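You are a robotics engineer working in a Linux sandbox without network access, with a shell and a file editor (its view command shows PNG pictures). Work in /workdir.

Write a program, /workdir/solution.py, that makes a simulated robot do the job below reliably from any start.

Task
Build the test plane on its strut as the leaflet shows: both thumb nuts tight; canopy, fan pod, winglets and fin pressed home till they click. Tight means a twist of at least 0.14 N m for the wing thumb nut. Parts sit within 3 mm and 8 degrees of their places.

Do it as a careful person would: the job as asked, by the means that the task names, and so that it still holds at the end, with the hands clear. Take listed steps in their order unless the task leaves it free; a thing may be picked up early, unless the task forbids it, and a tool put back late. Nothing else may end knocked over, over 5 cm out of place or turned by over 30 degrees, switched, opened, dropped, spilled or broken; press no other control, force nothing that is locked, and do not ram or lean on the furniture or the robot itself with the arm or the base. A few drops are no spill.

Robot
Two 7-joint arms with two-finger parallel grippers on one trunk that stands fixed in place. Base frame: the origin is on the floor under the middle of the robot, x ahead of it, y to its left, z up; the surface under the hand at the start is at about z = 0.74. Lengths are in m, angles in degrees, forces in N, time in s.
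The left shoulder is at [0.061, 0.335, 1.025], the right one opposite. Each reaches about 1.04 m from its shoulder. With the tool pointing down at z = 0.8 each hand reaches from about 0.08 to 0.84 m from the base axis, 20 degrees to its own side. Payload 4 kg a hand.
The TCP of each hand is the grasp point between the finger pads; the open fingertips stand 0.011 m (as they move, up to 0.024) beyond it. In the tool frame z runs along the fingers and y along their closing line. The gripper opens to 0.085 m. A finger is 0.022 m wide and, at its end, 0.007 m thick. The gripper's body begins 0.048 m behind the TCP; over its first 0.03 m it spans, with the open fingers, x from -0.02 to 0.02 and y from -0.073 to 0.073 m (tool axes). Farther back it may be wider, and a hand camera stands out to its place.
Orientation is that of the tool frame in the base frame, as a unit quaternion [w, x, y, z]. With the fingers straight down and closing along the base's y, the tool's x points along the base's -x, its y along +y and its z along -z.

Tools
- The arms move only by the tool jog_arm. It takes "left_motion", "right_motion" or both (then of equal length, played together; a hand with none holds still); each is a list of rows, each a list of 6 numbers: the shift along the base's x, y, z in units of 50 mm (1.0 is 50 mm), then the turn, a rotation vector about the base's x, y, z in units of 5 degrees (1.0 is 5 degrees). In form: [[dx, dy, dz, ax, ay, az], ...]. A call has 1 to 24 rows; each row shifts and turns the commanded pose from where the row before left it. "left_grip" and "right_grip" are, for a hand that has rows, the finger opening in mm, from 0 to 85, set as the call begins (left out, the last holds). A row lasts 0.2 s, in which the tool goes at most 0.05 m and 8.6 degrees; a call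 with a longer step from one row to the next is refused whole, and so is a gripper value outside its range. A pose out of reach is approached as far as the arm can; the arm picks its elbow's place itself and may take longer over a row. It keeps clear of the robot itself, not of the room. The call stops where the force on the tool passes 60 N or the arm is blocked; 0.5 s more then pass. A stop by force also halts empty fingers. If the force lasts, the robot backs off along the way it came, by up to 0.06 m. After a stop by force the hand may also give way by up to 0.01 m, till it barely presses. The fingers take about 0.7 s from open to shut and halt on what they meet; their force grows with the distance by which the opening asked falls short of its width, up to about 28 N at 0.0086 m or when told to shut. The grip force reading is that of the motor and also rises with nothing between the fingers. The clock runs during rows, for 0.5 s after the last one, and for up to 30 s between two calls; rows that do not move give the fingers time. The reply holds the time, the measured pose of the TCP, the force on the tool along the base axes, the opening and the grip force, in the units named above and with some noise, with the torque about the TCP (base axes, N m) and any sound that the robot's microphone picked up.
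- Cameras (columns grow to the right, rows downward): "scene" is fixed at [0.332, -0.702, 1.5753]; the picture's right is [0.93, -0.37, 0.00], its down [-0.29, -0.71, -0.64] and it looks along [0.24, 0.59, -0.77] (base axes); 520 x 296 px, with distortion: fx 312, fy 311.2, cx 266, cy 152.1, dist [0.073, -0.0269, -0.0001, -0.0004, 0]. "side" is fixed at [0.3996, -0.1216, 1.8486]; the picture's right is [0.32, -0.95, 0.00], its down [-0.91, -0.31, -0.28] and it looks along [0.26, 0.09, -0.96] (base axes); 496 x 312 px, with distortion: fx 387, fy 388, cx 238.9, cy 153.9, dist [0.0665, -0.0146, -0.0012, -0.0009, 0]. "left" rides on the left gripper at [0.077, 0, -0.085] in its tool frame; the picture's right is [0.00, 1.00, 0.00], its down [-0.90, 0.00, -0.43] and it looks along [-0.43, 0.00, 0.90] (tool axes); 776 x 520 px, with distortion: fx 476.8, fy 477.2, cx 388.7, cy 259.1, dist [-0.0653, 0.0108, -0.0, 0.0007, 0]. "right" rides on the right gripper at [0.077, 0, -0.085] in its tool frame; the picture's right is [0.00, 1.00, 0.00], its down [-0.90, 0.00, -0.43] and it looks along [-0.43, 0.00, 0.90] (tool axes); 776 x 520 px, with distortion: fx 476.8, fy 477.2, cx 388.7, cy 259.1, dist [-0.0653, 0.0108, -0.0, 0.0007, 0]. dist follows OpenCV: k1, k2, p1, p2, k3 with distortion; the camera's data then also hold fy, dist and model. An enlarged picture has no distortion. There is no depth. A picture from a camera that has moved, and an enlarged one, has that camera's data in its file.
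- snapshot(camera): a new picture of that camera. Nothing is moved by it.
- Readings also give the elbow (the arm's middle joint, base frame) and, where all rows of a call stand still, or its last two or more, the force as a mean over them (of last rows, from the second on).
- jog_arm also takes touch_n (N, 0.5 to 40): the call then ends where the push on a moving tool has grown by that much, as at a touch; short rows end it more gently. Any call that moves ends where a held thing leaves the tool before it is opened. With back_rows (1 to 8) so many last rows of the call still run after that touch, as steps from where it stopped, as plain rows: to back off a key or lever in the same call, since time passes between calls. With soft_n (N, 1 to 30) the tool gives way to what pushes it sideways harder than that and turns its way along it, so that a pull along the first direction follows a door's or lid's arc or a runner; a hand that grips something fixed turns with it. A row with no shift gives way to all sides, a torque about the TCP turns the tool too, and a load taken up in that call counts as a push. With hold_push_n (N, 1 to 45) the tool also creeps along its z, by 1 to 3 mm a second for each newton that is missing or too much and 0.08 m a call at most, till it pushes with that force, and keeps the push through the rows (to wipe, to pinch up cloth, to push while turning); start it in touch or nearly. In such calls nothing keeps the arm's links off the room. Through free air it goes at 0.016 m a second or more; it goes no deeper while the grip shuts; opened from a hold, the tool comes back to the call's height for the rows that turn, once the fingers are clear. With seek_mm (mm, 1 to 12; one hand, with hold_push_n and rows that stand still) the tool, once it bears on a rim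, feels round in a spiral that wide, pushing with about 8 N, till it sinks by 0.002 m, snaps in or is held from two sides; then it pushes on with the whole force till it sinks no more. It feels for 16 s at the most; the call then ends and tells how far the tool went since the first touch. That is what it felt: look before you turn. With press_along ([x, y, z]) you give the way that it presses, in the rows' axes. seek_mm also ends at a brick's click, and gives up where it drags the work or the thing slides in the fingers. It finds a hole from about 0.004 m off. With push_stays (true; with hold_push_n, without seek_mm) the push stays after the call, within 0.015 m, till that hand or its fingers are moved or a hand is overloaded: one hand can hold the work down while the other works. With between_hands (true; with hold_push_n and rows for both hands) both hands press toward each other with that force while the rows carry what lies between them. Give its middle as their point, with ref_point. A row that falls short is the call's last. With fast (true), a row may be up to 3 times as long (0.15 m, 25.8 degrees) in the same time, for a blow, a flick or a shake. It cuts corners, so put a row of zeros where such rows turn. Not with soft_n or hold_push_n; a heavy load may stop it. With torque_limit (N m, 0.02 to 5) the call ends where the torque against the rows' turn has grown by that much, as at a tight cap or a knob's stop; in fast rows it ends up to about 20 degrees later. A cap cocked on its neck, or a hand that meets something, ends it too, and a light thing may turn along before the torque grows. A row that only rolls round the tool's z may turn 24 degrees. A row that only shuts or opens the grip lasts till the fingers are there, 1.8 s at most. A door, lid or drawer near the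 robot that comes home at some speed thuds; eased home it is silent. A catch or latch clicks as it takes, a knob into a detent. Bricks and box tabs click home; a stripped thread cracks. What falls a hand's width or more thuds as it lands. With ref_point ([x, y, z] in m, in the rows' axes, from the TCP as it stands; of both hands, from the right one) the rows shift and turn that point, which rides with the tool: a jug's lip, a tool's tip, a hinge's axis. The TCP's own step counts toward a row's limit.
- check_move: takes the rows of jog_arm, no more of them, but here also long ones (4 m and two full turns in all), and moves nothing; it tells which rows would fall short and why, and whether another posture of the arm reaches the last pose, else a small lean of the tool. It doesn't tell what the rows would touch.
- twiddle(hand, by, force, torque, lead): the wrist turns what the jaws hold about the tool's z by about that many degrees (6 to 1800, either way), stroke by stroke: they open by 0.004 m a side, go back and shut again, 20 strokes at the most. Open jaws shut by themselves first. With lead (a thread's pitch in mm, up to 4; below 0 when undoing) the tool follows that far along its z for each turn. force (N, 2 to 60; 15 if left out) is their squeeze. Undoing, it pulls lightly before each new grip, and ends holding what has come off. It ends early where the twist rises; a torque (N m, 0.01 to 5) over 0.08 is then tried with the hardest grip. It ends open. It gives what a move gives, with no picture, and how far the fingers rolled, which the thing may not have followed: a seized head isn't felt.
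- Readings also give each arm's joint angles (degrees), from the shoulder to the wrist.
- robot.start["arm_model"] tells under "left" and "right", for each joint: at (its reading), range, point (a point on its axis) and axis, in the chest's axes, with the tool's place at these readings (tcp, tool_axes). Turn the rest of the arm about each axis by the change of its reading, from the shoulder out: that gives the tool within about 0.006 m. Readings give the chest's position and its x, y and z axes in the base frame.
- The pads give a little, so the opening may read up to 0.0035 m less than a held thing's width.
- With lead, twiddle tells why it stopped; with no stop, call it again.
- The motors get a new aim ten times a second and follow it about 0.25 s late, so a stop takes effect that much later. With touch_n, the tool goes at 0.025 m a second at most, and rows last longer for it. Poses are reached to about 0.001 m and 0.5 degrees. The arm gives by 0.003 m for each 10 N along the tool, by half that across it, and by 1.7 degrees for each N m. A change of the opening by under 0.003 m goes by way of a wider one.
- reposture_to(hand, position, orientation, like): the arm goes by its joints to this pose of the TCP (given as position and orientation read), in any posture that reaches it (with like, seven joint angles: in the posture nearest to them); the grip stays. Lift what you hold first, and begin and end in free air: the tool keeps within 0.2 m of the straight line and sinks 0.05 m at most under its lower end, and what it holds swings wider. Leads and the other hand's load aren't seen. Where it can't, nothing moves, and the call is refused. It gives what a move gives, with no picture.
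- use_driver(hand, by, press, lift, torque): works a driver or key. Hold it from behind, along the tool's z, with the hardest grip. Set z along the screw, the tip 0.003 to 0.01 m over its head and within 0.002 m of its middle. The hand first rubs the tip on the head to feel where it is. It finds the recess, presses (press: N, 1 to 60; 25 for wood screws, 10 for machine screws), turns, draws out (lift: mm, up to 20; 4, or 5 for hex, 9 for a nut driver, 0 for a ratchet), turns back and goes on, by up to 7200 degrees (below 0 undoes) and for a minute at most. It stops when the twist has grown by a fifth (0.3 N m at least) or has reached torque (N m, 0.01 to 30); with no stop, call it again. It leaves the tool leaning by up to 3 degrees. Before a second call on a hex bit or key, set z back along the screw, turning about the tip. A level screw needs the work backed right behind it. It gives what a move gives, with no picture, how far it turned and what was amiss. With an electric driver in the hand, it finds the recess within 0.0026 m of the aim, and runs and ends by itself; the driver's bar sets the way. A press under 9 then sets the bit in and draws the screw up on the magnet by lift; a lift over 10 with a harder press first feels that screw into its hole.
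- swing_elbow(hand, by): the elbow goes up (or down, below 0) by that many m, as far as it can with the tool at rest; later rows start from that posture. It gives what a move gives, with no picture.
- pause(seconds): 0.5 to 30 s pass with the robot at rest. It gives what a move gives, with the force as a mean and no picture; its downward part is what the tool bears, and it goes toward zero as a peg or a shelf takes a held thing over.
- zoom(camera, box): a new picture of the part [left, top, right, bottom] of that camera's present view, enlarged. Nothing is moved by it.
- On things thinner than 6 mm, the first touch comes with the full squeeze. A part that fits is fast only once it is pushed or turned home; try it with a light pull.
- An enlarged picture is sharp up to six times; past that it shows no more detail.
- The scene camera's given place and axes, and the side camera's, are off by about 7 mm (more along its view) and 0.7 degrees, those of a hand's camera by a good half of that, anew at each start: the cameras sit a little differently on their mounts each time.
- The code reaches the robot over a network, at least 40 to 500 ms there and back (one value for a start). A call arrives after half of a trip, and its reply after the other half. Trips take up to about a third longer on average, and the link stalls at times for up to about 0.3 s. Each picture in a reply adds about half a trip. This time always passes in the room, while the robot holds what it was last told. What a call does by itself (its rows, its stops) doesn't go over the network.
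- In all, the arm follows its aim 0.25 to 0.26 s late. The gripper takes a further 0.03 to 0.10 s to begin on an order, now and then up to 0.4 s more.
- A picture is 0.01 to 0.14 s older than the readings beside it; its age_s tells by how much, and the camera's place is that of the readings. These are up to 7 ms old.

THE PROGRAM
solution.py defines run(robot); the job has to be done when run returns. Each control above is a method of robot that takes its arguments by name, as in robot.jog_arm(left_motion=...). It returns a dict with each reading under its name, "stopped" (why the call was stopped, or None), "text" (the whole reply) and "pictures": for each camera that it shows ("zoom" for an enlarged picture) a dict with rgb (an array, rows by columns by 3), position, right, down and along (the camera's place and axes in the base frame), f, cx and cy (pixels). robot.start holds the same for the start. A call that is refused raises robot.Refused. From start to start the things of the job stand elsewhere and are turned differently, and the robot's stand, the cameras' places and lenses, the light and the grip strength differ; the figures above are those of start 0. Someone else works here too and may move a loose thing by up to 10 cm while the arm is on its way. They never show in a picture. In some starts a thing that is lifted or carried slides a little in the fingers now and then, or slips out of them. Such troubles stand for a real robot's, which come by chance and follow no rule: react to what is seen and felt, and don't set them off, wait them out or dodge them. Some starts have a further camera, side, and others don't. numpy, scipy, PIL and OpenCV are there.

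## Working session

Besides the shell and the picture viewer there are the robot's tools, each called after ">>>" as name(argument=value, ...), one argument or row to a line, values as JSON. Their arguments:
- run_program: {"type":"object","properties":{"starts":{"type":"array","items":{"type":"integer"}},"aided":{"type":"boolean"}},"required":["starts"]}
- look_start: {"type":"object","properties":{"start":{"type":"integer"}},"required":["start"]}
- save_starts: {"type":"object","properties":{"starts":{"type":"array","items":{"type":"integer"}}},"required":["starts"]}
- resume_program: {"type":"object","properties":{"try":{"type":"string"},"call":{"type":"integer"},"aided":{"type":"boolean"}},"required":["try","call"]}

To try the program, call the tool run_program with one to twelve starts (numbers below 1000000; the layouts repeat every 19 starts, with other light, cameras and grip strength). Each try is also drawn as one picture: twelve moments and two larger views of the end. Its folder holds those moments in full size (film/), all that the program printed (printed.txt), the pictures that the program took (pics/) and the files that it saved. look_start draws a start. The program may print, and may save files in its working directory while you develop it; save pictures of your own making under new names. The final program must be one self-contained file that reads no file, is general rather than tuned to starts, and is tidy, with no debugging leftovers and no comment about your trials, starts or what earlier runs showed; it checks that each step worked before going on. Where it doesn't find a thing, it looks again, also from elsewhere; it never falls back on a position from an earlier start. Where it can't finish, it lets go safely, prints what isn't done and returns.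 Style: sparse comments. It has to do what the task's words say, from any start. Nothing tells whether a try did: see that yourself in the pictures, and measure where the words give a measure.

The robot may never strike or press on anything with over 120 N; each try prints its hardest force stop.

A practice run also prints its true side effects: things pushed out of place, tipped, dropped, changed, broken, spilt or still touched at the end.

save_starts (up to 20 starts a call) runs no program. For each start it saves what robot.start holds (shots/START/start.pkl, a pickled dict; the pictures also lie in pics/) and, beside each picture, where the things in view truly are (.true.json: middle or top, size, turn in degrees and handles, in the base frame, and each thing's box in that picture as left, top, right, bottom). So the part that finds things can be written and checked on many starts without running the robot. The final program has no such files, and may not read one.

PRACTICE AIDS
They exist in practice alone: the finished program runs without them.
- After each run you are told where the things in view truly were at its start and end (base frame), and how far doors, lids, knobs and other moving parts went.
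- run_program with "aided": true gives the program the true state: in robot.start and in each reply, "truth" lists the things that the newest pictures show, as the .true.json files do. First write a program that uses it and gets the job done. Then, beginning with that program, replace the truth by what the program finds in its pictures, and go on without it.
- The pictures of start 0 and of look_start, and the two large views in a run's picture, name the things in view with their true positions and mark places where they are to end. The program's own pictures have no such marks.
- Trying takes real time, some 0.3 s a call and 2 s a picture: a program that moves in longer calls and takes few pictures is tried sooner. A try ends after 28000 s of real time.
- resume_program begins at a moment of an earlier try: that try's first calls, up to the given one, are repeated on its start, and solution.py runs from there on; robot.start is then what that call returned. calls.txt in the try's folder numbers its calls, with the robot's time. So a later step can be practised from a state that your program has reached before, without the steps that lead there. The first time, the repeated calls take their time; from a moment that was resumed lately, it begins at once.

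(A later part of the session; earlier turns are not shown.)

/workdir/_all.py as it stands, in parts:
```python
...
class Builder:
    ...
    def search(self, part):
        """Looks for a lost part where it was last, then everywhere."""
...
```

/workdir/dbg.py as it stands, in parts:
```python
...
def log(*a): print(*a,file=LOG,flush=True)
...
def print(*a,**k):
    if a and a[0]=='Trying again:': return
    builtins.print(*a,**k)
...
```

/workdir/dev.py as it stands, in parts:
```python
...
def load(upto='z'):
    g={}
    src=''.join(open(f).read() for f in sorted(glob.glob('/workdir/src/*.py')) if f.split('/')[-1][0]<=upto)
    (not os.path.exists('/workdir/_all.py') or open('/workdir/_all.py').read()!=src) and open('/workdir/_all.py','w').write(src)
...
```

View /workdir/pics/m.png

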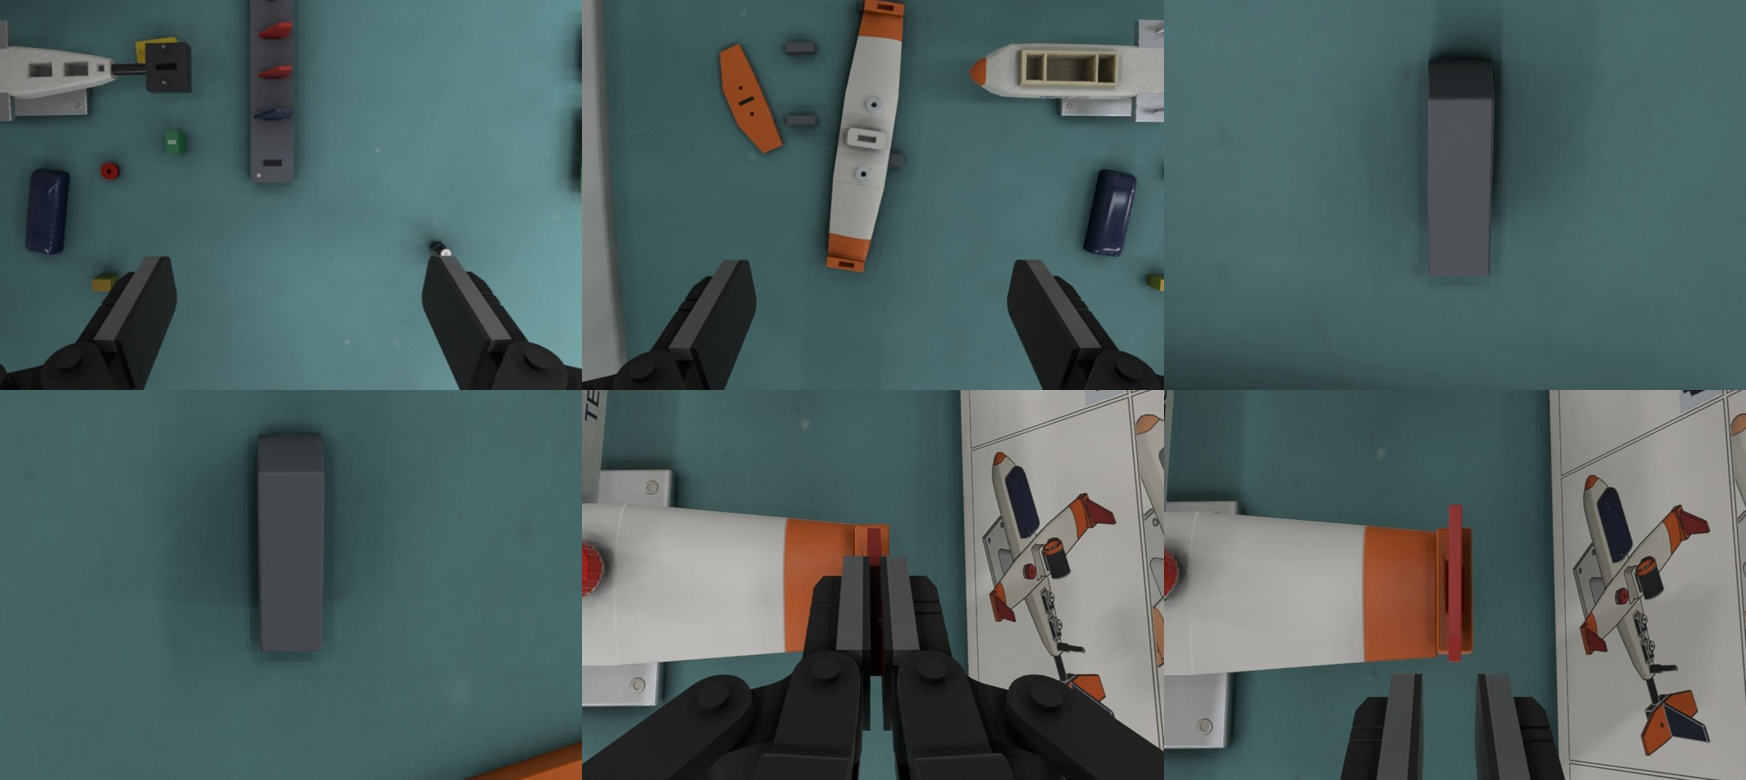

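```bash
cd /workdir && python3 - <<'E'
import pickle,glob,re
st=pickle.load(open('shots/0/start.pkl','rb'))
print(st['arm_model']['right']['range'])
E
echo; grep -h "FOUND\|NOT IDENT" runs/*/log.txt | cut -c1-175 | sort -k3,4 | head -120
```

```text
[[-175.0, 175.0], [-126.0, 126.0], [-175.0, 175.0], [2.0, 145.0], [-175.0, 175.0], [-117.0, 117.0], [-175.0, 175.0]]

!! NOT IDENTIFIED battery [616.1 232.8 852. ] up [ 0.43 -0.75  0.5 ] tilt 60 score 0.20 alike 0.30 4.5s true ([0.622, 0.233, 0.837], 75.0, 47)
!! NOT IDENTIFIED battery [616.1 232.8 852. ] up [ 0.43 -0.75  0.5 ] tilt 60 score 0.21 alike 0.29 2.1s true ([0.622, 0.233, 0.837], 75.0, 47)
!! NOT IDENTIFIED battery [642.3 235.7 835.7] up [ 0.75 -0.43  0.5 ] tilt 60 score 0.15 alike 0.05 7.4s true ([0.622, 0.233, 0.837], 75.0, 47)
!! NOT IDENTIFIED battery [642.3 235.7 835.7] up [ 0.75 -0.43  0.5 ] tilt 60 score 0.15 alike 0.06 4.6s true ([0.622, 0.233, 0.837], 75.0, 47)
!! NOT IDENTIFIED canopy [387.  111.3 764.7] up [ 0.    0.87 -0.5 ] tilt 120 score 0.19 alike 0.41 10.5s true ([0.393, 0.079, 0.752], -57.0, 180)
!! NOT IDENTIFIED canopy [387.  111.3 764.7] up [ 0.    0.87 -0.5 ] tilt 120 score 0.19 alike 0.41 10.8s true ([0.393, 0.079, 0.752], -57.0, 180)
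!! NOT IDENTIFIED fan pod [537.9 257.8 763.2] up [ 0.  0. -1.] tilt 180 score 0.11 alike 0.35 3.5s true ([0.916, -0.317, 0.757], 16.0, 105)
!! NOT IDENTIFIED fan pod [537.9 257.8 763.2] up [ 0.  0. -1.] tilt 180 score 0.12 alike 0.35 4.2s true ([0.916, -0.317, 0.757], 16.0, 105)
!! NOT IDENTIFIED fan pod [708.3 252.  759.3] up [ 0.   -0.87 -0.5 ] tilt 120 score 0.07 alike 0.32 2.1s true ([0.916, -0.317, 0.757], 16.0, 105)
!! NOT IDENTIFIED fan pod [708.3 252.  759.3] up [ 0.   -0.87 -0.5 ] tilt 120 score 0.07 alike 0.32 5.5s true ([0.916, -0.317, 0.757], 16.0, 105)
!! NOT IDENTIFIED fan pod [759.8 141.1 842.9] up [ 0.35 -0.35  0.87] tilt 30 score 0.05 alike 0.05 3.4s true ([0.916, -0.317, 0.757], 16.0, 105)
!! NOT IDENTIFIED fan pod [759.8 141.1 842.9] up [ 0.35 -0.35  0.87] tilt 30 score 0.05 alike 0.05 7.8s true ([0.916, -0.317, 0.757], 16.0, 105)
!! NOT IDENTIFIED fin [ 515.7 -583.6  772.8] up [ 0.35 -0.35  0.87] tilt 30 score 0.24 alike 0.31 9.8s true ([0.585, -0.137, 0.779], -90.0, 0)
!! NOT IDENTIFIED fin [ 515.7 -583.6  772.8] up [ 0.35 -0.35  0.87] tilt 30 score 0.25 alike 0.31 3.5s true ([0.585, -0.137, 0.779], -90.0, 0)
!! NOT IDENTIFIED fin [ 662.8 -499.6  769. ] up [-0.35 -0.35 -0.87] tilt 150 score 0.15 alike 0.85 6.6s true ([0.585, -0.137, 0.779], -90.0, 0)
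!! NOT IDENTIFIED fin [ 662.8 -499.6  769. ] up [-0.35 -0.35 -0.87] tilt 150 score 0.16 alike 0.85 8.5s true ([0.585, -0.137, 0.779], -90.0, 0)
!! NOT IDENTIFIED fin [ 772.5 -637.6  806.4] up [-0.35  0.35  0.87] tilt 30 score 0.32 alike 0.47 5.8s true ([0.585, -0.137, 0.779], -90.0, 0)
!! NOT IDENTIFIED fin [ 772.5 -637.6  806.4] up [-0.35  0.35  0.87] tilt 30 score 0.33 alike 0.47 3.7s true ([0.585, -0.137, 0.779], -90.0, 0)
!! NOT IDENTIFIED servo [ 624.  -103.1  820.4] up [0. 0. 1.] tilt 0 score 0.10 alike 0.43 1.4s true ([0.625, -0.066, 0.82], -90.0, 0)
!! NOT IDENTIFIED servo [ 624.9 -102.6  819.8] up [0. 0. 1.] tilt 0 score 0.13 alike 0.00 2.4s true ([0.625, -0.066, 0.82], -90.0, 0)
!! NOT IDENTIFIED servo [538.1 239.3 749.3] up [0. 0. 1.] tilt 0 score 0.10 alike 0.38 12.0s true ([0.625, -0.066, 0.82], -90.0, 0)
!! NOT IDENTIFIED servo [540.9 238.5 752. ] up [0. 0. 1.] tilt 0 score 0.08 alike 0.41 16.0s true ([0.625, -0.066, 0.82], -90.0, 0)
!! NOT IDENTIFIED servo [584.4 345.3 748. ] up [0. 0. 1.] tilt 0 score 0.03 alike 0.32 6.6s true ([0.625, -0.066, 0.82], -90.0, 0)
!! NOT IDENTIFIED servo [584.5 345.4 750.4] up [0. 0. 1.] tilt 0 score 0.02 alike 0.32 8.5s true ([0.763, -0.244, 0.755], -36.0, 0)
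!! NOT IDENTIFIED servo [584.5 345.6 748.5] up [0. 0. 1.] tilt 0 score 0.02 alike 0.32 7.3s true ([0.625, -0.066, 0.82], -90.0, 0)
!! NOT IDENTIFIED servo [665.3 345.6 747.3] up [0. 0. 1.] tilt 0 score 0.03 alike 0.33 7.6s true ([0.625, -0.066, 0.82], -90.0, 0)
!! NOT IDENTIFIED servo [665.6 345.5 747. ] up [0. 0. 1.] tilt 0 score 0.02 alike 0.33 5.9s true ([0.625, -0.066, 0.82], -90.0, 0)
!! NOT IDENTIFIED servo [708.9 255.1 737.9] up [0. 0. 1.] tilt 0 score 0.17 alike 0.51 11.2s true ([0.625, -0.066, 0.82], -90.0, 0)
!! NOT IDENTIFIED servo [710.6 254.5 739.2] up [0. 0. 1.] tilt 0 score 0.11 alike 0.47 10.5s true ([0.625, -0.066, 0.82], -90.0, 0)
== FOUND aerial [ 750.7 -342.1  746.1] up [-1.    0.04 -0.07] tilt 94 score 0.80 alike 0.89 5.7s true ([0.75, -0.342, 0.745], -153.0, 94)
== FOUND aerial [ 761.8 -336.   745.5] up [ 0.09  0.99 -0.07] tilt 94 score 0.83 alike 0.91 3.2s true ([0.762, -0.336, 0.745], 16.0, 94)
== FOUND battery [ 526.3 -149.3  755. ] up [-0. -0.  1.] tilt 0 score 0.84 alike 0.97 9.8s true None
== FOUND battery [544.9 -22.9 754.9] up [-0.  0.  1.] tilt 0 score 0.70 alike 0.95 6.2s true ([0.545, -0.023, 0.755], -152.0, 0)
== FOUND battery [638.6  16.7 754.8] up [-0.  0.  1.] tilt 0 score 0.81 alike 0.97 7.5s true None
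== FOUND battery [638.8  16.9 754.8] up [-0. -0.  1.] tilt 0 score 0.82 alike 0.97 7.4s true None
== FOUND battery [725.9  76.1 754.8] up [0. 0. 1.] tilt 0 score 0.62 alike 0.96 7.8s true ([0.726, 0.076, 0.755], -111.0, 0)
== FOUND canopy [387.3  86.7 753.9] up [ 0.03 -0.13 -0.99] tilt 172 score 0.54 alike 0.69 7.4s true ([0.393, 0.079, 0.752], -57.0, 180)
== FOUND canopy [392.4  79.1 754.2] up [-0.   -0.14 -0.99] tilt 172 score 0.74 alike 0.74 6.5s true ([0.393, 0.079, 0.752], -57.0, 180)
== FOUND canopy [502.4  87.  751.4] up [ 0. -0.  1.] tilt 0 score 0.83 alike 0.90 5.6s true ([0.503, 0.087, 0.752], 81.0, 0)
== FOUND fan pod [554.  252.2 752.3] up [-0.01  0.96  0.3 ] tilt 73 score 0.82 alike 0.94 6.8s true ([0.554, 0.253, 0.752], 167.0, 75)
== FOUND fin [ 547.7 -318.5  757.3] up [ 0.18 -0.93 -0.32] tilt 109 score 0.87 alike 0.95 11.8s true ([0.548, -0.319, 0.756], -28.0, 108)
== FOUND fin [ 547.9 -318.7  757.2] up [ 0.17 -0.93 -0.32] tilt 109 score 0.83 alike 0.95 6.9s true ([0.548, -0.319, 0.756], -28.0, 108)
== FOUND fin [ 548.  -318.6  757. ] up [ 0.17 -0.93 -0.32] tilt 109 score 0.81 alike 0.96 9.1s true ([0.548, -0.319, 0.756], -28.0, 108)
== FOUND fin [ 584.8 -142.4  795.1] up [ 0.89 -0.01 -0.46] tilt 118 score 0.74 alike 0.48 6.3s true ([0.585, -0.137, 0.779], -90.0, 0)
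== FOUND fin [ 665.1 -500.2  765. ] up [-0.85 -0.49  0.17] tilt 80 score 0.41 alike 0.85 5.5s true ([0.585, -0.137, 0.779], -90.0, 0)
== FOUND fin [467.2 -98.3 742.7] up [-0. -1. -0.] tilt 90 score 0.92 alike 0.81 20.1s true ([0.467, -0.098, 0.742], -36.0, 90)
== FOUND fin [467.2 -98.5 742.5] up [-0.01 -1.   -0.01] tilt 90 score 0.89 alike 0.83 11.2s true ([0.467, -0.098, 0.742], -36.0, 90)
== FOUND nose weight [ 581.2 -482.3  751.1] up [-0.  0.  1.] tilt 0 score 0.83 alike 0.78 7.4s true None
== FOUND nose weight [ 634.3 -147.7  753.3] up [-0.96  0.15  0.22] tilt 77 score 0.60 alike 0.85 6.3s true ([0.636, -0.145, 0.747], 83.0, 90)
== FOUND nose weight [ 635.6 -145.   747.8] up [1.   0.   0.02] tilt 89 score 0.86 alike 0.93 7.6s true ([0.636, -0.145, 0.747], 83.0, 90)
== FOUND nose weight [ 636.  -142.3  757.1] up [-0.52 -0.2   0.83] tilt 34 score 0.61 alike 0.74 6.3s true ([0.636, -0.145, 0.747], 83.0, 90)
== FOUND receiver [ 482.7 -225.5  751.1] up [ 0.59 -0.8   0.08] tilt 85 score 0.47 alike 0.89 3.4s true ([0.484, -0.225, 0.747], -137.0, 90)
== FOUND receiver [ 483.3 -225.3  750.2] up [-0.67  0.73  0.13] tilt 82 score 0.53 alike 0.89 6.4s true ([0.484, -0.225, 0.747], -137.0, 90)
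== FOUND receiver [ 483.4 -224.6  747.6] up [-1.   -0.02  0.05] tilt 87 score 0.86 alike 0.95 6.6s true ([0.484, -0.225, 0.747], -137.0, 90)
== FOUND servo [ 429.9 -482.   755.1] up [0. 0. 1.] tilt 0 score 0.74 alike 0.67 5.9s true ([0.43, -0.482, 0.755], -143.0, 0)
== FOUND servo [ 503.5 -100.8  755. ] up [-0. -0.  1.] tilt 0 score 0.77 alike 0.74 5.1s true ([0.504, -0.101, 0.755], -158.0, 0)
== FOUND servo [ 518.9 -139.1  753.8] up [ 0.3  -0.05 -0.95] tilt 162 score 0.43 alike 0.91 12.1s true ([0.338, -0.088, 0.746], 12.0, 90)
== FOUND servo [ 739.5 -241.6  746.4] up [ 0.   -1.    0.01] tilt 89 score 0.85 alike 0.82 14.0s true ([0.739, -0.242, 0.746], 23.0, 90)
== FOUND servo [ 739.9 -204.   746.4] up [-0. -1. -0.] tilt 90 score 0.87 alike 0.87 9.8s true ([0.74, -0.204, 0.746], 85.0, 90)
== FOUND servo [358.5 -29.3 746.3] up [ 0. -1.  0.] tilt 90 score 0.81 alike 0.83 10.0s true ([0.358, -0.03, 0.746], -63.0, 90)
== FOUND servo [559.7 -96.9 754.8] up [ 0. -0.  1.] tilt 0 score 0.78 alike 0.85 7.6s true ([0.56, -0.097, 0.755], -80.0, 0)
== FOUND servo [585.9 348.2 752.5] up [ 0.54 -0.   -0.84] tilt 148 score 0.55 alike 0.70 7.7s true ([0.625, -0.066, 0.82], -90.0, 0)
== FOUND servo [664.7 342.5 752.6] up [ 0.54  0.   -0.84] tilt 148 score 0.55 alike 0.71 8.0s true ([0.763, -0.244, 0.755], -36.0, 0)
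== FOUND thumb nut [ 608.4 -167.   829.7] up [0.   0.99 0.14] tilt 82 score 0.54 alike 0.72 9.4s true ([0.608, -0.172, 0.831], 129.0, 0)
== FOUND thumb nut [345.1 -25.4 745.9] up [0. 0. 1.] tilt 0 score 0.86 alike 0.93 7.9s true ([0.346, -0.026, 0.746], 21.0, 0)
== FOUND thumb nut [345.2  62.7 748.7] up [-0.23 -0.8   0.55] tilt 56 score 0.62 alike 0.93 8.2s true ([0.346, 0.062, 0.748], 165.0, 43)
== FOUND thumb nut [433.7 -66.5 747.1] up [0.04 0.   1.  ] tilt 2 score 0.90 alike 0.94 6.9s true None
== FOUND thumb nut [469.3 -17.8 748.1] up [0.42 0.69 0.59] tilt 54 score 0.57 alike 0.96 3.0s true ([0.468, -0.018, 0.746], -94.0, 0)
== FOUND thumb nut [590.8 134.8 838.4] up [ 0.46 -0.67  0.58] tilt 54 score 0.84 alike 0.91 4.6s true ([0.591, 0.135, 0.838], 136.0, 55)
== FOUND thumb nut [599.5 139.9 836.7] up [0.07 0.79 0.61] tilt 53 score 0.56 alike 0.96 6.4s true ([0.598, 0.14, 0.836], 127.0, 0)
== FOUND thumb nut [635.4 -15.7 838.2] up [ 0.55 -0.    0.83] tilt 34 score 0.91 alike 0.95 5.0s true ([0.635, -0.016, 0.838], 88.0, 33)
== FOUND thumb nut [665.7 157.  838.3] up [ 0.7  -0.04  0.71] tilt 45 score 0.86 alike 0.93 7.9s true ([0.666, 0.157, 0.838], 33.0, 43)
== FOUND thumb nut [672.9 195.6 749.4] up [-0.01 -1.    0.04] tilt 88 score 0.91 alike 0.94 3.6s true ([0.673, 0.195, 0.749], -151.0, 90)
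== FOUND thumb nut [704.3 -84.9 746. ] up [ 0. -0.  1.] tilt 0 score 0.85 alike 0.93 5.2s true ([0.704, -0.085, 0.746], -83.0, 0)
== FOUND winglet [ 433.7 -120.7  742.8] up [ 0.01 -1.    0.01] tilt 89 score 0.84 alike 0.97 12.0s true ([0.435, -0.122, 0.742], -165.0, 90)
== FOUND winglet [ 433.7 -120.8  742.8] up [ 0. -1.  0.] tilt 90 score 0.84 alike 0.96 8.8s true ([0.435, -0.122, 0.742], -165.0, 90)
== FOUND winglet [ 433.8 -120.8  742.9] up [-0. -1.  0.] tilt 90 score 0.84 alike 0.97 9.5s true ([0.435, -0.122, 0.742], -165.0, 90)
== FOUND winglet [ 433.9 -120.8  742.9] up [ 0.01 -1.    0.01] tilt 89 score 0.85 alike 0.97 10.3s true ([0.435, -0.122, 0.742], -165.0, 90)
== FOUND winglet [ 434.9 -119.5  742.7] up [-0.   -1.    0.01] tilt 90 score 0.83 alike 0.97 7.9s true ([0.436, -0.12, 0.742], -164.0, 90)
== FOUND winglet [ 437.  -117.8  743.1] up [ 0.01 -1.    0.01] tilt 89 score 0.85 alike 0.97 16.8s true ([0.438, -0.118, 0.742], -163.0, 90)
== FOUND winglet [ 611.5 -151.6  743.1] up [-0.01  1.    0.01] tilt 89 score 0.87 alike 0.97 8.5s true ([0.612, -0.152, 0.742], -93.0, 90)
== FOUND winglet [ 630.1 -138.1  771.5] up [0.   0.01 1.  ] tilt 0 score 0.96 alike 0.94 2.7s true ([0.63, -0.139, 0.77], -90.0, 0)
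== FOUND winglet [ 673.  -138.3  771.3] up [-0.    0.01  1.  ] tilt 0 score 0.95 alike 0.95 2.9s true ([0.673, -0.139, 0.77], -90.0, 0)
== FOUND winglet [447.4 125.1 742.6] up [0.03 1.   0.03] tilt 89 score 0.77 alike 0.96 13.6s true ([0.448, 0.124, 0.742], 38.0, 90)
== FOUND winglet [448.1 125.5 742.7] up [0.01 1.   0.01] tilt 89 score 0.75 alike 0.96 8.1s true ([0.449, 0.125, 0.742], 39.0, 90)
== FOUND winglet [448.3 125.4 742. ] up [-0.02  1.   -0.05] tilt 93 score 0.78 alike 0.97 7.7s true ([0.449, 0.125, 0.742], 39.0, 90)
== FOUND winglet [448.3 125.7 742.5] up [0.04 1.   0.03] tilt 88 score 0.83 alike 0.97 6.5s true ([0.449, 0.125, 0.742], 39.0, 90)
== FOUND winglet [537.9  21.7 742.3] up [ 0.02 -1.    0.06] tilt 87 score 0.80 alike 0.96 7.2s true ([0.539, 0.022, 0.742], -68.0, 90)
== FOUND winglet [550.9 -16.3 747.2] up [-0.81  0.   -0.59] tilt 126 score 0.94 alike 0.94 5.2s true ([0.551, -0.017, 0.747], 112.0, 127)
```

```bash
cd /workdir && grep -H "   hold " runs/0[23]*/log.txt | grep -v "true None" | python3 -c "
import sys,re
n=0
for l in sys.stdin:
    m=re.search(r'true \(\[(.*)\], (\S+), (\S+)\)',l)
    if not m: continue
    n+=1
    v=[float(x) for x in m[1].split(',')]
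    if 'SLID' in l or max(map(abs,v))>2.2 or abs(float(m[2])-float(m[3]))>2.5: print(l[5:].rstrip().replace('/log.txt:   hold',''))
print(n)
"; grep -h "heard" runs/*/log.txt | grep -o "heard: [a-z ]*" | cut -d' ' -f2 | sort | uniq -c; grep -H "heard: pop" runs/*/log.txt | cut -c1-200
```

```text
024_start19 tailplane !! SLID [ 0.2 -0.1 -1. ] [-0.2 -0.   0.6] true ([1.0, 0.5, 0.6], 0, 0)
024_start19 tailplane !! SLID [-0.5 -0.4 -1.3] [-0.1  0.2  0.2] true ([0.4, 0.0, -0.0], 0, 0)
024_start19 thumb nut !! SLID [-0.1 -0.  -2. ] [ 0.  -0.3 -0. ] true ([0.4, -0.3, 0.1], 0, 0)
024_start19 winglet !! SLID [-6.9 -1.7  4.3] [-0.1 -1.9 -0. ] true ([-1.2, -0.2, -0.5], 9, 9)
025_start22 servo  [ 0.5 -0.   0. ] [-0.  -0.3  0. ] true ([0.4, -0.3, 2.5], 0, 0)
025_start22 thumb nut  [-1.3  0.2 -0. ] [0. 0. 0.] true ([0.6, 0.3, -0.1], 14, 0)
025_start22 thumb nut  [-0.9 -0.1 -0. ] [ 0.  0. -0.] true ([4.0, 0.1, -0.6], 1, 82)
025_start28 canopy  [-0.2 -0.1 -0. ] [-0.   0.1 -0. ] true ([0.7, -0.4, 2.7], 65, 65)
025_start28 thumb nut  [0.1 0.  0. ] [ 0.  0. -0.] true ([-1.8, -0.5, 1.8], 54, 0)
025_start28 thumb nut  [ 0.2 -0.1  0. ] [-0. -0. -0.] true ([-2.6, -0.2, 1.6], 54, 0)
025_start28 thumb nut  [ 0.3 -0.   0. ] [-0.  0.  0.] true ([-0.3, 0.4, 0.6], 54, 0)
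025_start28 winglet  [-0.1  0.1 -0. ] [-0.  0.  0.] true ([-8.7, 0.2, 11.5], 128, 1)
025_start28 fan pod  [-0.2  0.9 -0. ] [ 0.  -0.1  0. ] true ([2.3, 0.3, 0.3], 0, 0)
026_start19 aerial !! SLID [-1.5 -1.3 -1.2] [-0.1 -4.3  0. ] true ([0.1, -0.6, 0.1], 1, 0)
032_start47 fan pod  [-1.  -0.1 -0. ] [-0.   0.3  0. ] true ([-0.5, 0.9, -0.3], 6, 0)
032_start47 fan pod !! SLID [-0.3 -0.4 -0.7] [0.  0.8 0. ] true ([-0.8, 1.3, 0.2], 6, 1)
032_start49 receiver !! SLID [-0.4  0.7  3.6] [ 0.1 -0.1 -0. ] true ([0.8, -0.3, 4.8], 0, 0)
033_start51 winglet  [ 0.2 -0.2  0. ] [-0.  0. -0.] true ([-2.4, 0.1, -1.0], 0, 0)
033_start52 nose weight !! SLID [-0.2  0.9  4. ] [0.  0.4 0. ] true ([1.2, -0.4, 3.0], 0, 0)
033_start52 winglet !! SLID [-7.6 -1.2 -1.8] [ -0.  -18.1  -0. ] true ([0.5, -0.5, 0.7], 0, 0)
033_start52 winglet !! SLID [-7.7 -1.1 -1.8] [ -0.  -17.3   0. ] true ([0.2, 0.5, 0.6], 17, 17)
033_start52 winglet  [-0.1  0.2 -0. ] [-0.  0.  0.] true ([-2.7, -0.4, 4.8], 63, 0)
033_start52 winglet  [-0.2  0.  -0. ] [0. 0. 0.] true ([-2.5, -0.4, 4.5], 62, 1)
033_start53 receiver !! SLID [ 0.3 -0.8  3.6] [-0.  -1.2 -0. ] true ([2.0, -0.3, 3.4], 0, 0)
033_start55 winglet !! SLID [ 0.4 -0.9 -1.9] [-1.2  0.7 -0.3] true ([1.9, -0.7, -3.0], 0, 2)
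169
      1 pop
     57 snap
     29 thud
runs/033_start55/log.txt:#410 t978 jog_ r motion=1 grip=30.0 -> [813.3 -29.3 869.9] tilt29 F [0.7, -0.1, 0.7] w30.4 J [ 3. -8.] heard: pop
```

```bash
cd /workdir && sed -n '360,392p' runs/033_start55/log.txt | cut -c1-230; sed -n '440,475p' runs/033_start55/log.txt | cut -c1-230; echo; grep -h -A3 "hold thumb nut" runs/03[23]*/log.txt runs/028*/log.txt | grep "touch_n=4" | cut -c1-200
```

```text
#216 picture v216 zoom
   fit aligned joined score 0.70 n633 moved [ 0.3 -1.1  0. ] [ 0. -0.  0.]
   fit in_place thumb nut score 0.33 n56 moved [-0.  0.  0.] [-0.  0.  0.]
   fit in_place thumb nut score 0.36 n56 moved [-0.1  0.1  0.2] [-0.1  0.   0. ]
   fit in_place thumb nut score 0.40 n56 moved [-0.2 -0.1 -0.1] [ 0.1 -0.1  0. ]
   fit in_place thumb nut score 0.33 n56 moved [-0.1  0.1  0.1] [-0. -0.  0.]
   alike 0.31 376
#217 t492 jog_ r motion=4 grip=85.0 -> [640.5 -11.4 970. ] tilt5 F [-0.4, -0.6, 0.6] w84.9 J [ -1. -29.]
#218 t493 repo r  -> [641.3 -10.9 969.9] tilt5 F [-0.2, 0.7, -0.1] w84.9 J [ -1. -29.]
#219 t494 jog_ r motion=2 -> [639.2 -12.  942.8] tilt5 F [0.1, -0.4, 0.3] w84.9 J [ -1. -29.]
#220 picture v220 zoom
   fit aligned joined score 0.88 n105 moved [ 0.2 -0.7  0. ] [ 0.  0. -0.]
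   fit in_place thumb nut score 0.34 n55 moved [ 0.1 -0.1 -0. ] [ 0.  0. -0.]
   fit in_place thumb nut score 0.28 n56 moved [ 0.  -0.1 -0.1] [0. 0. 0.]
   fit in_place thumb nut score 0.27 n56 moved [0.1 0.2 0.2] [-0.1  0.   0. ]
   fit in_place thumb nut score 0.27 n56 moved [-0.1 -0.1 -0.1] [ 0.1 -0.1  0. ]
   alike 0.28 366
#221 t499 jog_ r motion=12 -> [ 297.6 -330.6 1053.5] tilt0 F [-0.7, -0.7, -0.4] w84.9 J [ 6. -1.]
#222 t504 jog_ l motion=20 grip=85.0 -> [623.9 -10.4 974.7] tilt0 F [-0.6, -1.1, -0.3] w85.3 J [-20. 119.]
#223 t505 repo l  -> [626.3 -10.6 970.1] tilt0 F [0.4, -0.9, 0.2] w85.3 J [ -1. 124.]
#224 t506 jog_ l motion=2 -> [626.6 -10.6 941. ] tilt0 F [0.2, 0.0, 0.0] w85.3 J [ -2. 124.]
#225 picture v225 zoom
   fit aligned joined score 0.80 n132 moved [ 1.  -0.2 -0. ] [-0.  0.  0.]
   fit in_place thumb nut score 0.24 n56 moved [-0.2  0.1 -0.2] [-0.1 -0.  -0. ]
   fit in_place thumb nut score 0.12 n56 moved [ 0.1 -0.1  0.1] [ 0.  0. -0.]
   fit in_place thumb nut score 0.14 n56 moved [ 0.  -0.1  0.1] [0. 0. 0.]
   fit in_place thumb nut score 0.15 n56 moved [ 0. -0.  0.] [-0. -0.  0.]
   alike 0.3 368
!! NOT SITS thumb nut False ([0.635, -0.016, 0.838], 88.0, 33)
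!! NOT DONE thumb nut
!! TROUBLE the thumb nut is not home
!! step the thumb nut is not home
-- state 225
== MOVE thumb nut right mount w20 sqTrue tilt 24/10 cost 0.7 from [636.9 -12.9 833.4] [ 62.3 -33.6  -0. ] to [636.7  -5.6 834. ] [-30.  -0.  -0.]
#252 t583 jog_ r motion=21 grip=34.0 -> [616.8 -50.3 970.2] tilt24 F [-0.3, -0.3, 0.3] w34.5 J [-41.  29.]
#253 t586 repo r  -> [618.2 -50.6 969.8] tilt24 F [0.0, 0.5, -0.9] w34.5 J [-0. 54.]
#254 t587 jog_ r motion=3 -> [617.  -52.8 922.8] tilt24 F [-0.9, 0.1, -0.9] w34.5 J [-2. 57.]
#255 picture v255 zoom
   fit check thumb nut score 0.90 n56 moved [-0.4 -0.2  0.3] [-0.2  0.  -0.3]
   alike 0.0 0
#256 t591 jog_ r touch_n=4 motion=9 -> [628.8 -29.1 862.5] tilt24 F [0.2, 0.0, 0.8] w34.5 J [-3. 57.]
#257 t592 jog_ r touch_n=4 motion=2 -> [629.7 -26.2 859.4] tilt24 F [0.5, 0.0, -0.5] w34.5 J [-3. 56.]
#258 t594 jog_ r motion=3 grip=0.0 -> [629.8 -26.4 859.3] tilt24 F [0.2, 0.0, 0.0] w18.3 J [-3. 56.]
#259 t598 jog_ r motion=18 -> [619.8 -18.1 969.6] tilt10 F [0.0, 0.0, -0.1] w18.3 J [ 22. -51.]
#260 t600 repo r  -> [619.4 -17.1 970.3] tilt10 F [-0.3, -0.4, 0.2] w18.3 J [  2. -56.]
#261 t601 jog_ r motion=4 -> [641.8  -6.1 888.4] tilt10 F [-0.2, 0.5, 0.7] w18.3 J [  2. -55.]
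#262 picture v262 zoom
   hold thumb nut  [ 0.1  0.1 -0. ] [ 0. -0. -0.] true ([0.5, -0.1, 0.7], 1, 0)
   fit aligned joined score 0.73 n410 moved [ 0.2 -1.3  0. ] [-0. -0.  0.]
#263 t603 jog_ r touch_n=8 motion=2 -> [640.8  -6.2 873. ] tilt10 F [0.8, 0.1, -0.4] w18.3 J [  2. -54.]
#264 t605 jog_ r touch_n=4 motion=6 -> [640.9  -6.3 870.4] tilt10 F [-0.5, -0.8, -0.3] w18.3 J [  2. -54.] stopped in row 4 (right hand): TOUCH; 
#265 t606 jog_ r touch_n=8 motion=1 -> [640.4  -6.1 874.8] tilt10 F [1.2, -0.4, -0.3] w18.3 J [  2. -54.]
#266 t607 jog_ r touch_n=4 motion=6 -> [640.7  -6.5 870.5] tilt10 F [0.4, 0.4, 0.2] w18.3 J [  2. -54.] stopped in row 5 (right hand): TOUCH; 
#267 t615 jog_ r hold_push_n=8 press_along=[0.0, -0.0, -1.0] seek_mm=2.5 motion=6 -> [638.5  -7.2 864.1] tilt10 F [-1.1, 0.4, -1.3] w18.3 J [  1. -54.] the right tool went since the first touch: [-0.0004, -0.0002, -0.0008] stopped
#268 t616 jog_ r motion=1 grip=28.0 -> [638.5  -7.2 864.1] tilt10 F [-0.4, -0.6, 0.7] w28.2 J [  1. -54.]
#269 t618 jog_ r motion=6 -> [648.8 -14.9 932.8] tilt10 F [-0.4, -0.5, -0.2] w28.2 J [  2. -56.]
#270 picture v270 zoom
   fit aligned joined score 0.76 n450 moved [ 0.4 -1.3  0. ] [ 0. -0.  0.]
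   fit in_place thumb nut score 0.92 n56 moved [-0.4 -0.4  0.8] [-0.   0.1 -0. ]
   fit in_place thumb nut score 0.92 n56 moved [ 0.3 -0.4 -0.8] [-0.   0.1 -0. ]
   fit in_place thumb nut score 0.35 n56 moved [-0.  -0.3  0. ] [-0. -0. -0.]
   fit in_place thumb nut score 0.36 n56 moved [-0.  -0.2  0. ] [-0.1 -0.   0. ]
   alike 0.94 371
== SITS thumb nut [-0.1  0.6  5.7] [-120.     0.1   -0. ] ([0.637, -0.006, 0.84], -7.0, 0)
== DONE thumb nut
-- state 270
== MOVE thumb nut right mount w20 sqTrue tilt 5/5 cost 0.3 from [ 433.5 -401.3  740. ] [-0.  0. -0.] to [712.7  -5.6 834. ] [-30.  -0.  -0.]
#271 t622 jog_ r motion=14 grip=34.0 -> [ 428.4 -405.7  967.4] tilt5 F [0.2, 0.4, 0.4] w34.2 J [-39.  66.]
#272 t625 repo r  -> [ 430.2 -408.9  969.9] tilt5 F [-0.4, -0.6, 0.5] w34.2 J [-2. 79.]

#215 t445 jog_ l touch_n=4 motion=6 -> [588.2 143.4 868.2] tilt0 F [-0.3, -0.4, 1.0] w20.1 J [ 16. -11.] stopped in row 4 (left hand): TOUCH; 
#234 t481 jog_ l touch_n=4 motion=6 -> [663.1 143.7 867.1] tilt0 F [0.2, 0.6, -0.1] w18.2 J [ -0. -17.] stopped in row 5 (left hand): TOUCH; 
#237 t572 jog_ l touch_n=4 motion=6 -> [587.5  44.6 866.6] tilt0 F [-0.6, -0.3, 0.6] w18.1 J [  0. -28.] stopped in row 5 (left hand): TOUCH; 
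#259 t626 jog_ r touch_n=4 motion=6 -> [663.   43.6 862.9] tilt5 F [2.0, -0.3, -0.6] w18.9 J [-1. 60.]
#232 t509 jog_ l touch_n=4 motion=6 -> [588.6 -56.7 867.5] tilt0 F [-0.2, 0.1, 0.3] w19.0 J [  6. -34.] stopped in row 5 (left hand): TOUCH; 
#251 t549 jog_ r touch_n=4 motion=6 -> [663.8 -55.6 869.4] tilt0 F [-0.1, 0.4, -0.8] w19.9 J [ -4. -26.] stopped in row 6 (right hand): TOUCH; 
#453 t1140 jog_ r touch_n=4 motion=6 -> [587.8  -5.1 867.1] tilt0 F [0.7, 0.2, 1.3] w18.7 J [ -4. -33.] stopped in row 5 (right hand): TOUCH; 
#502 t1253 jog_ r touch_n=4 motion=6 -> [662.5  -5.7 863. ] tilt5 F [0.9, -0.8, 0.5] w18.7 J [ -2. 133.] stopped in row 6 (right hand): TOUCH; 
#210 t467 jog_ r touch_n=4 motion=6 -> [637.8  -7.7 867.1] tilt0 F [0.2, 0.3, 0.6] w18.4 J [ -4. -15.] stopped in row 6 (right hand): TOUCH; 
#264 t605 jog_ r touch_n=4 motion=6 -> [640.9  -6.3 870.4] tilt10 F [-0.5, -0.8, -0.3] w18.3 J [  2. -54.] stopped in row 4 (right hand): TOUCH; 
#283 t645 jog_ r touch_n=4 motion=6 -> [711.3  -6.6 863.2] tilt5 F [1.5, 1.8, -0.6] w19.6 J [3. 5.]
#213 t467 jog_ r touch_n=4 motion=6 -> [587.5  42.4 867.8] tilt0 F [-1.2, -0.8, 0.2] w19.8 J [ -4. -37.] stopped in row 5 (right hand): TOUCH; 
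#234 t512 jog_ l touch_n=4 motion=6 -> [663.3  47.3 868.1] tilt0 F [0.0, -0.3, 1.6] w19.7 J [  5. -23.] stopped in row 5 (left hand): TOUCH; 
#278 t607 jog_ r touch_n=4 motion=6 -> [637.7  -5.7 868.1] tilt0 F [-0.8, -0.4, 0.3] w18.2 J [ -8. -32.] stopped in row 6 (right hand): TOUCH; 
#298 t645 jog_ l touch_n=4 motion=6 -> [709.7  -6.7 863.3] tilt15 F [-2.0, 0.5, 1.3] w19.5 J [  2. -50.]
#294 t618 jog_ r touch_n=4 motion=6 -> [ 586.7 -105.9  864.1] tilt0 F [1.1, 2.3, 1.4] w20.0 J [-13. -30.]
#310 t644 jog_ r touch_n=4 motion=6 -> [ 660.7 -107.1  863.6] tilt5 F [0.6, 0.6, 0.0] w19.3 J [-2.  9.]
#312 t626 jog_ r touch_n=4 motion=6 -> [637. -56. 863.] tilt5 F [-2.2, -2.6, -0.9] w18.3 J [-2. 68.]
#326 t648 jog_ r touch_n=4 motion=6 -> [710.6 -57.1 861.8] tilt10 F [-3.2, -0.5, 0.1] w17.9 J [13. 14.]
```

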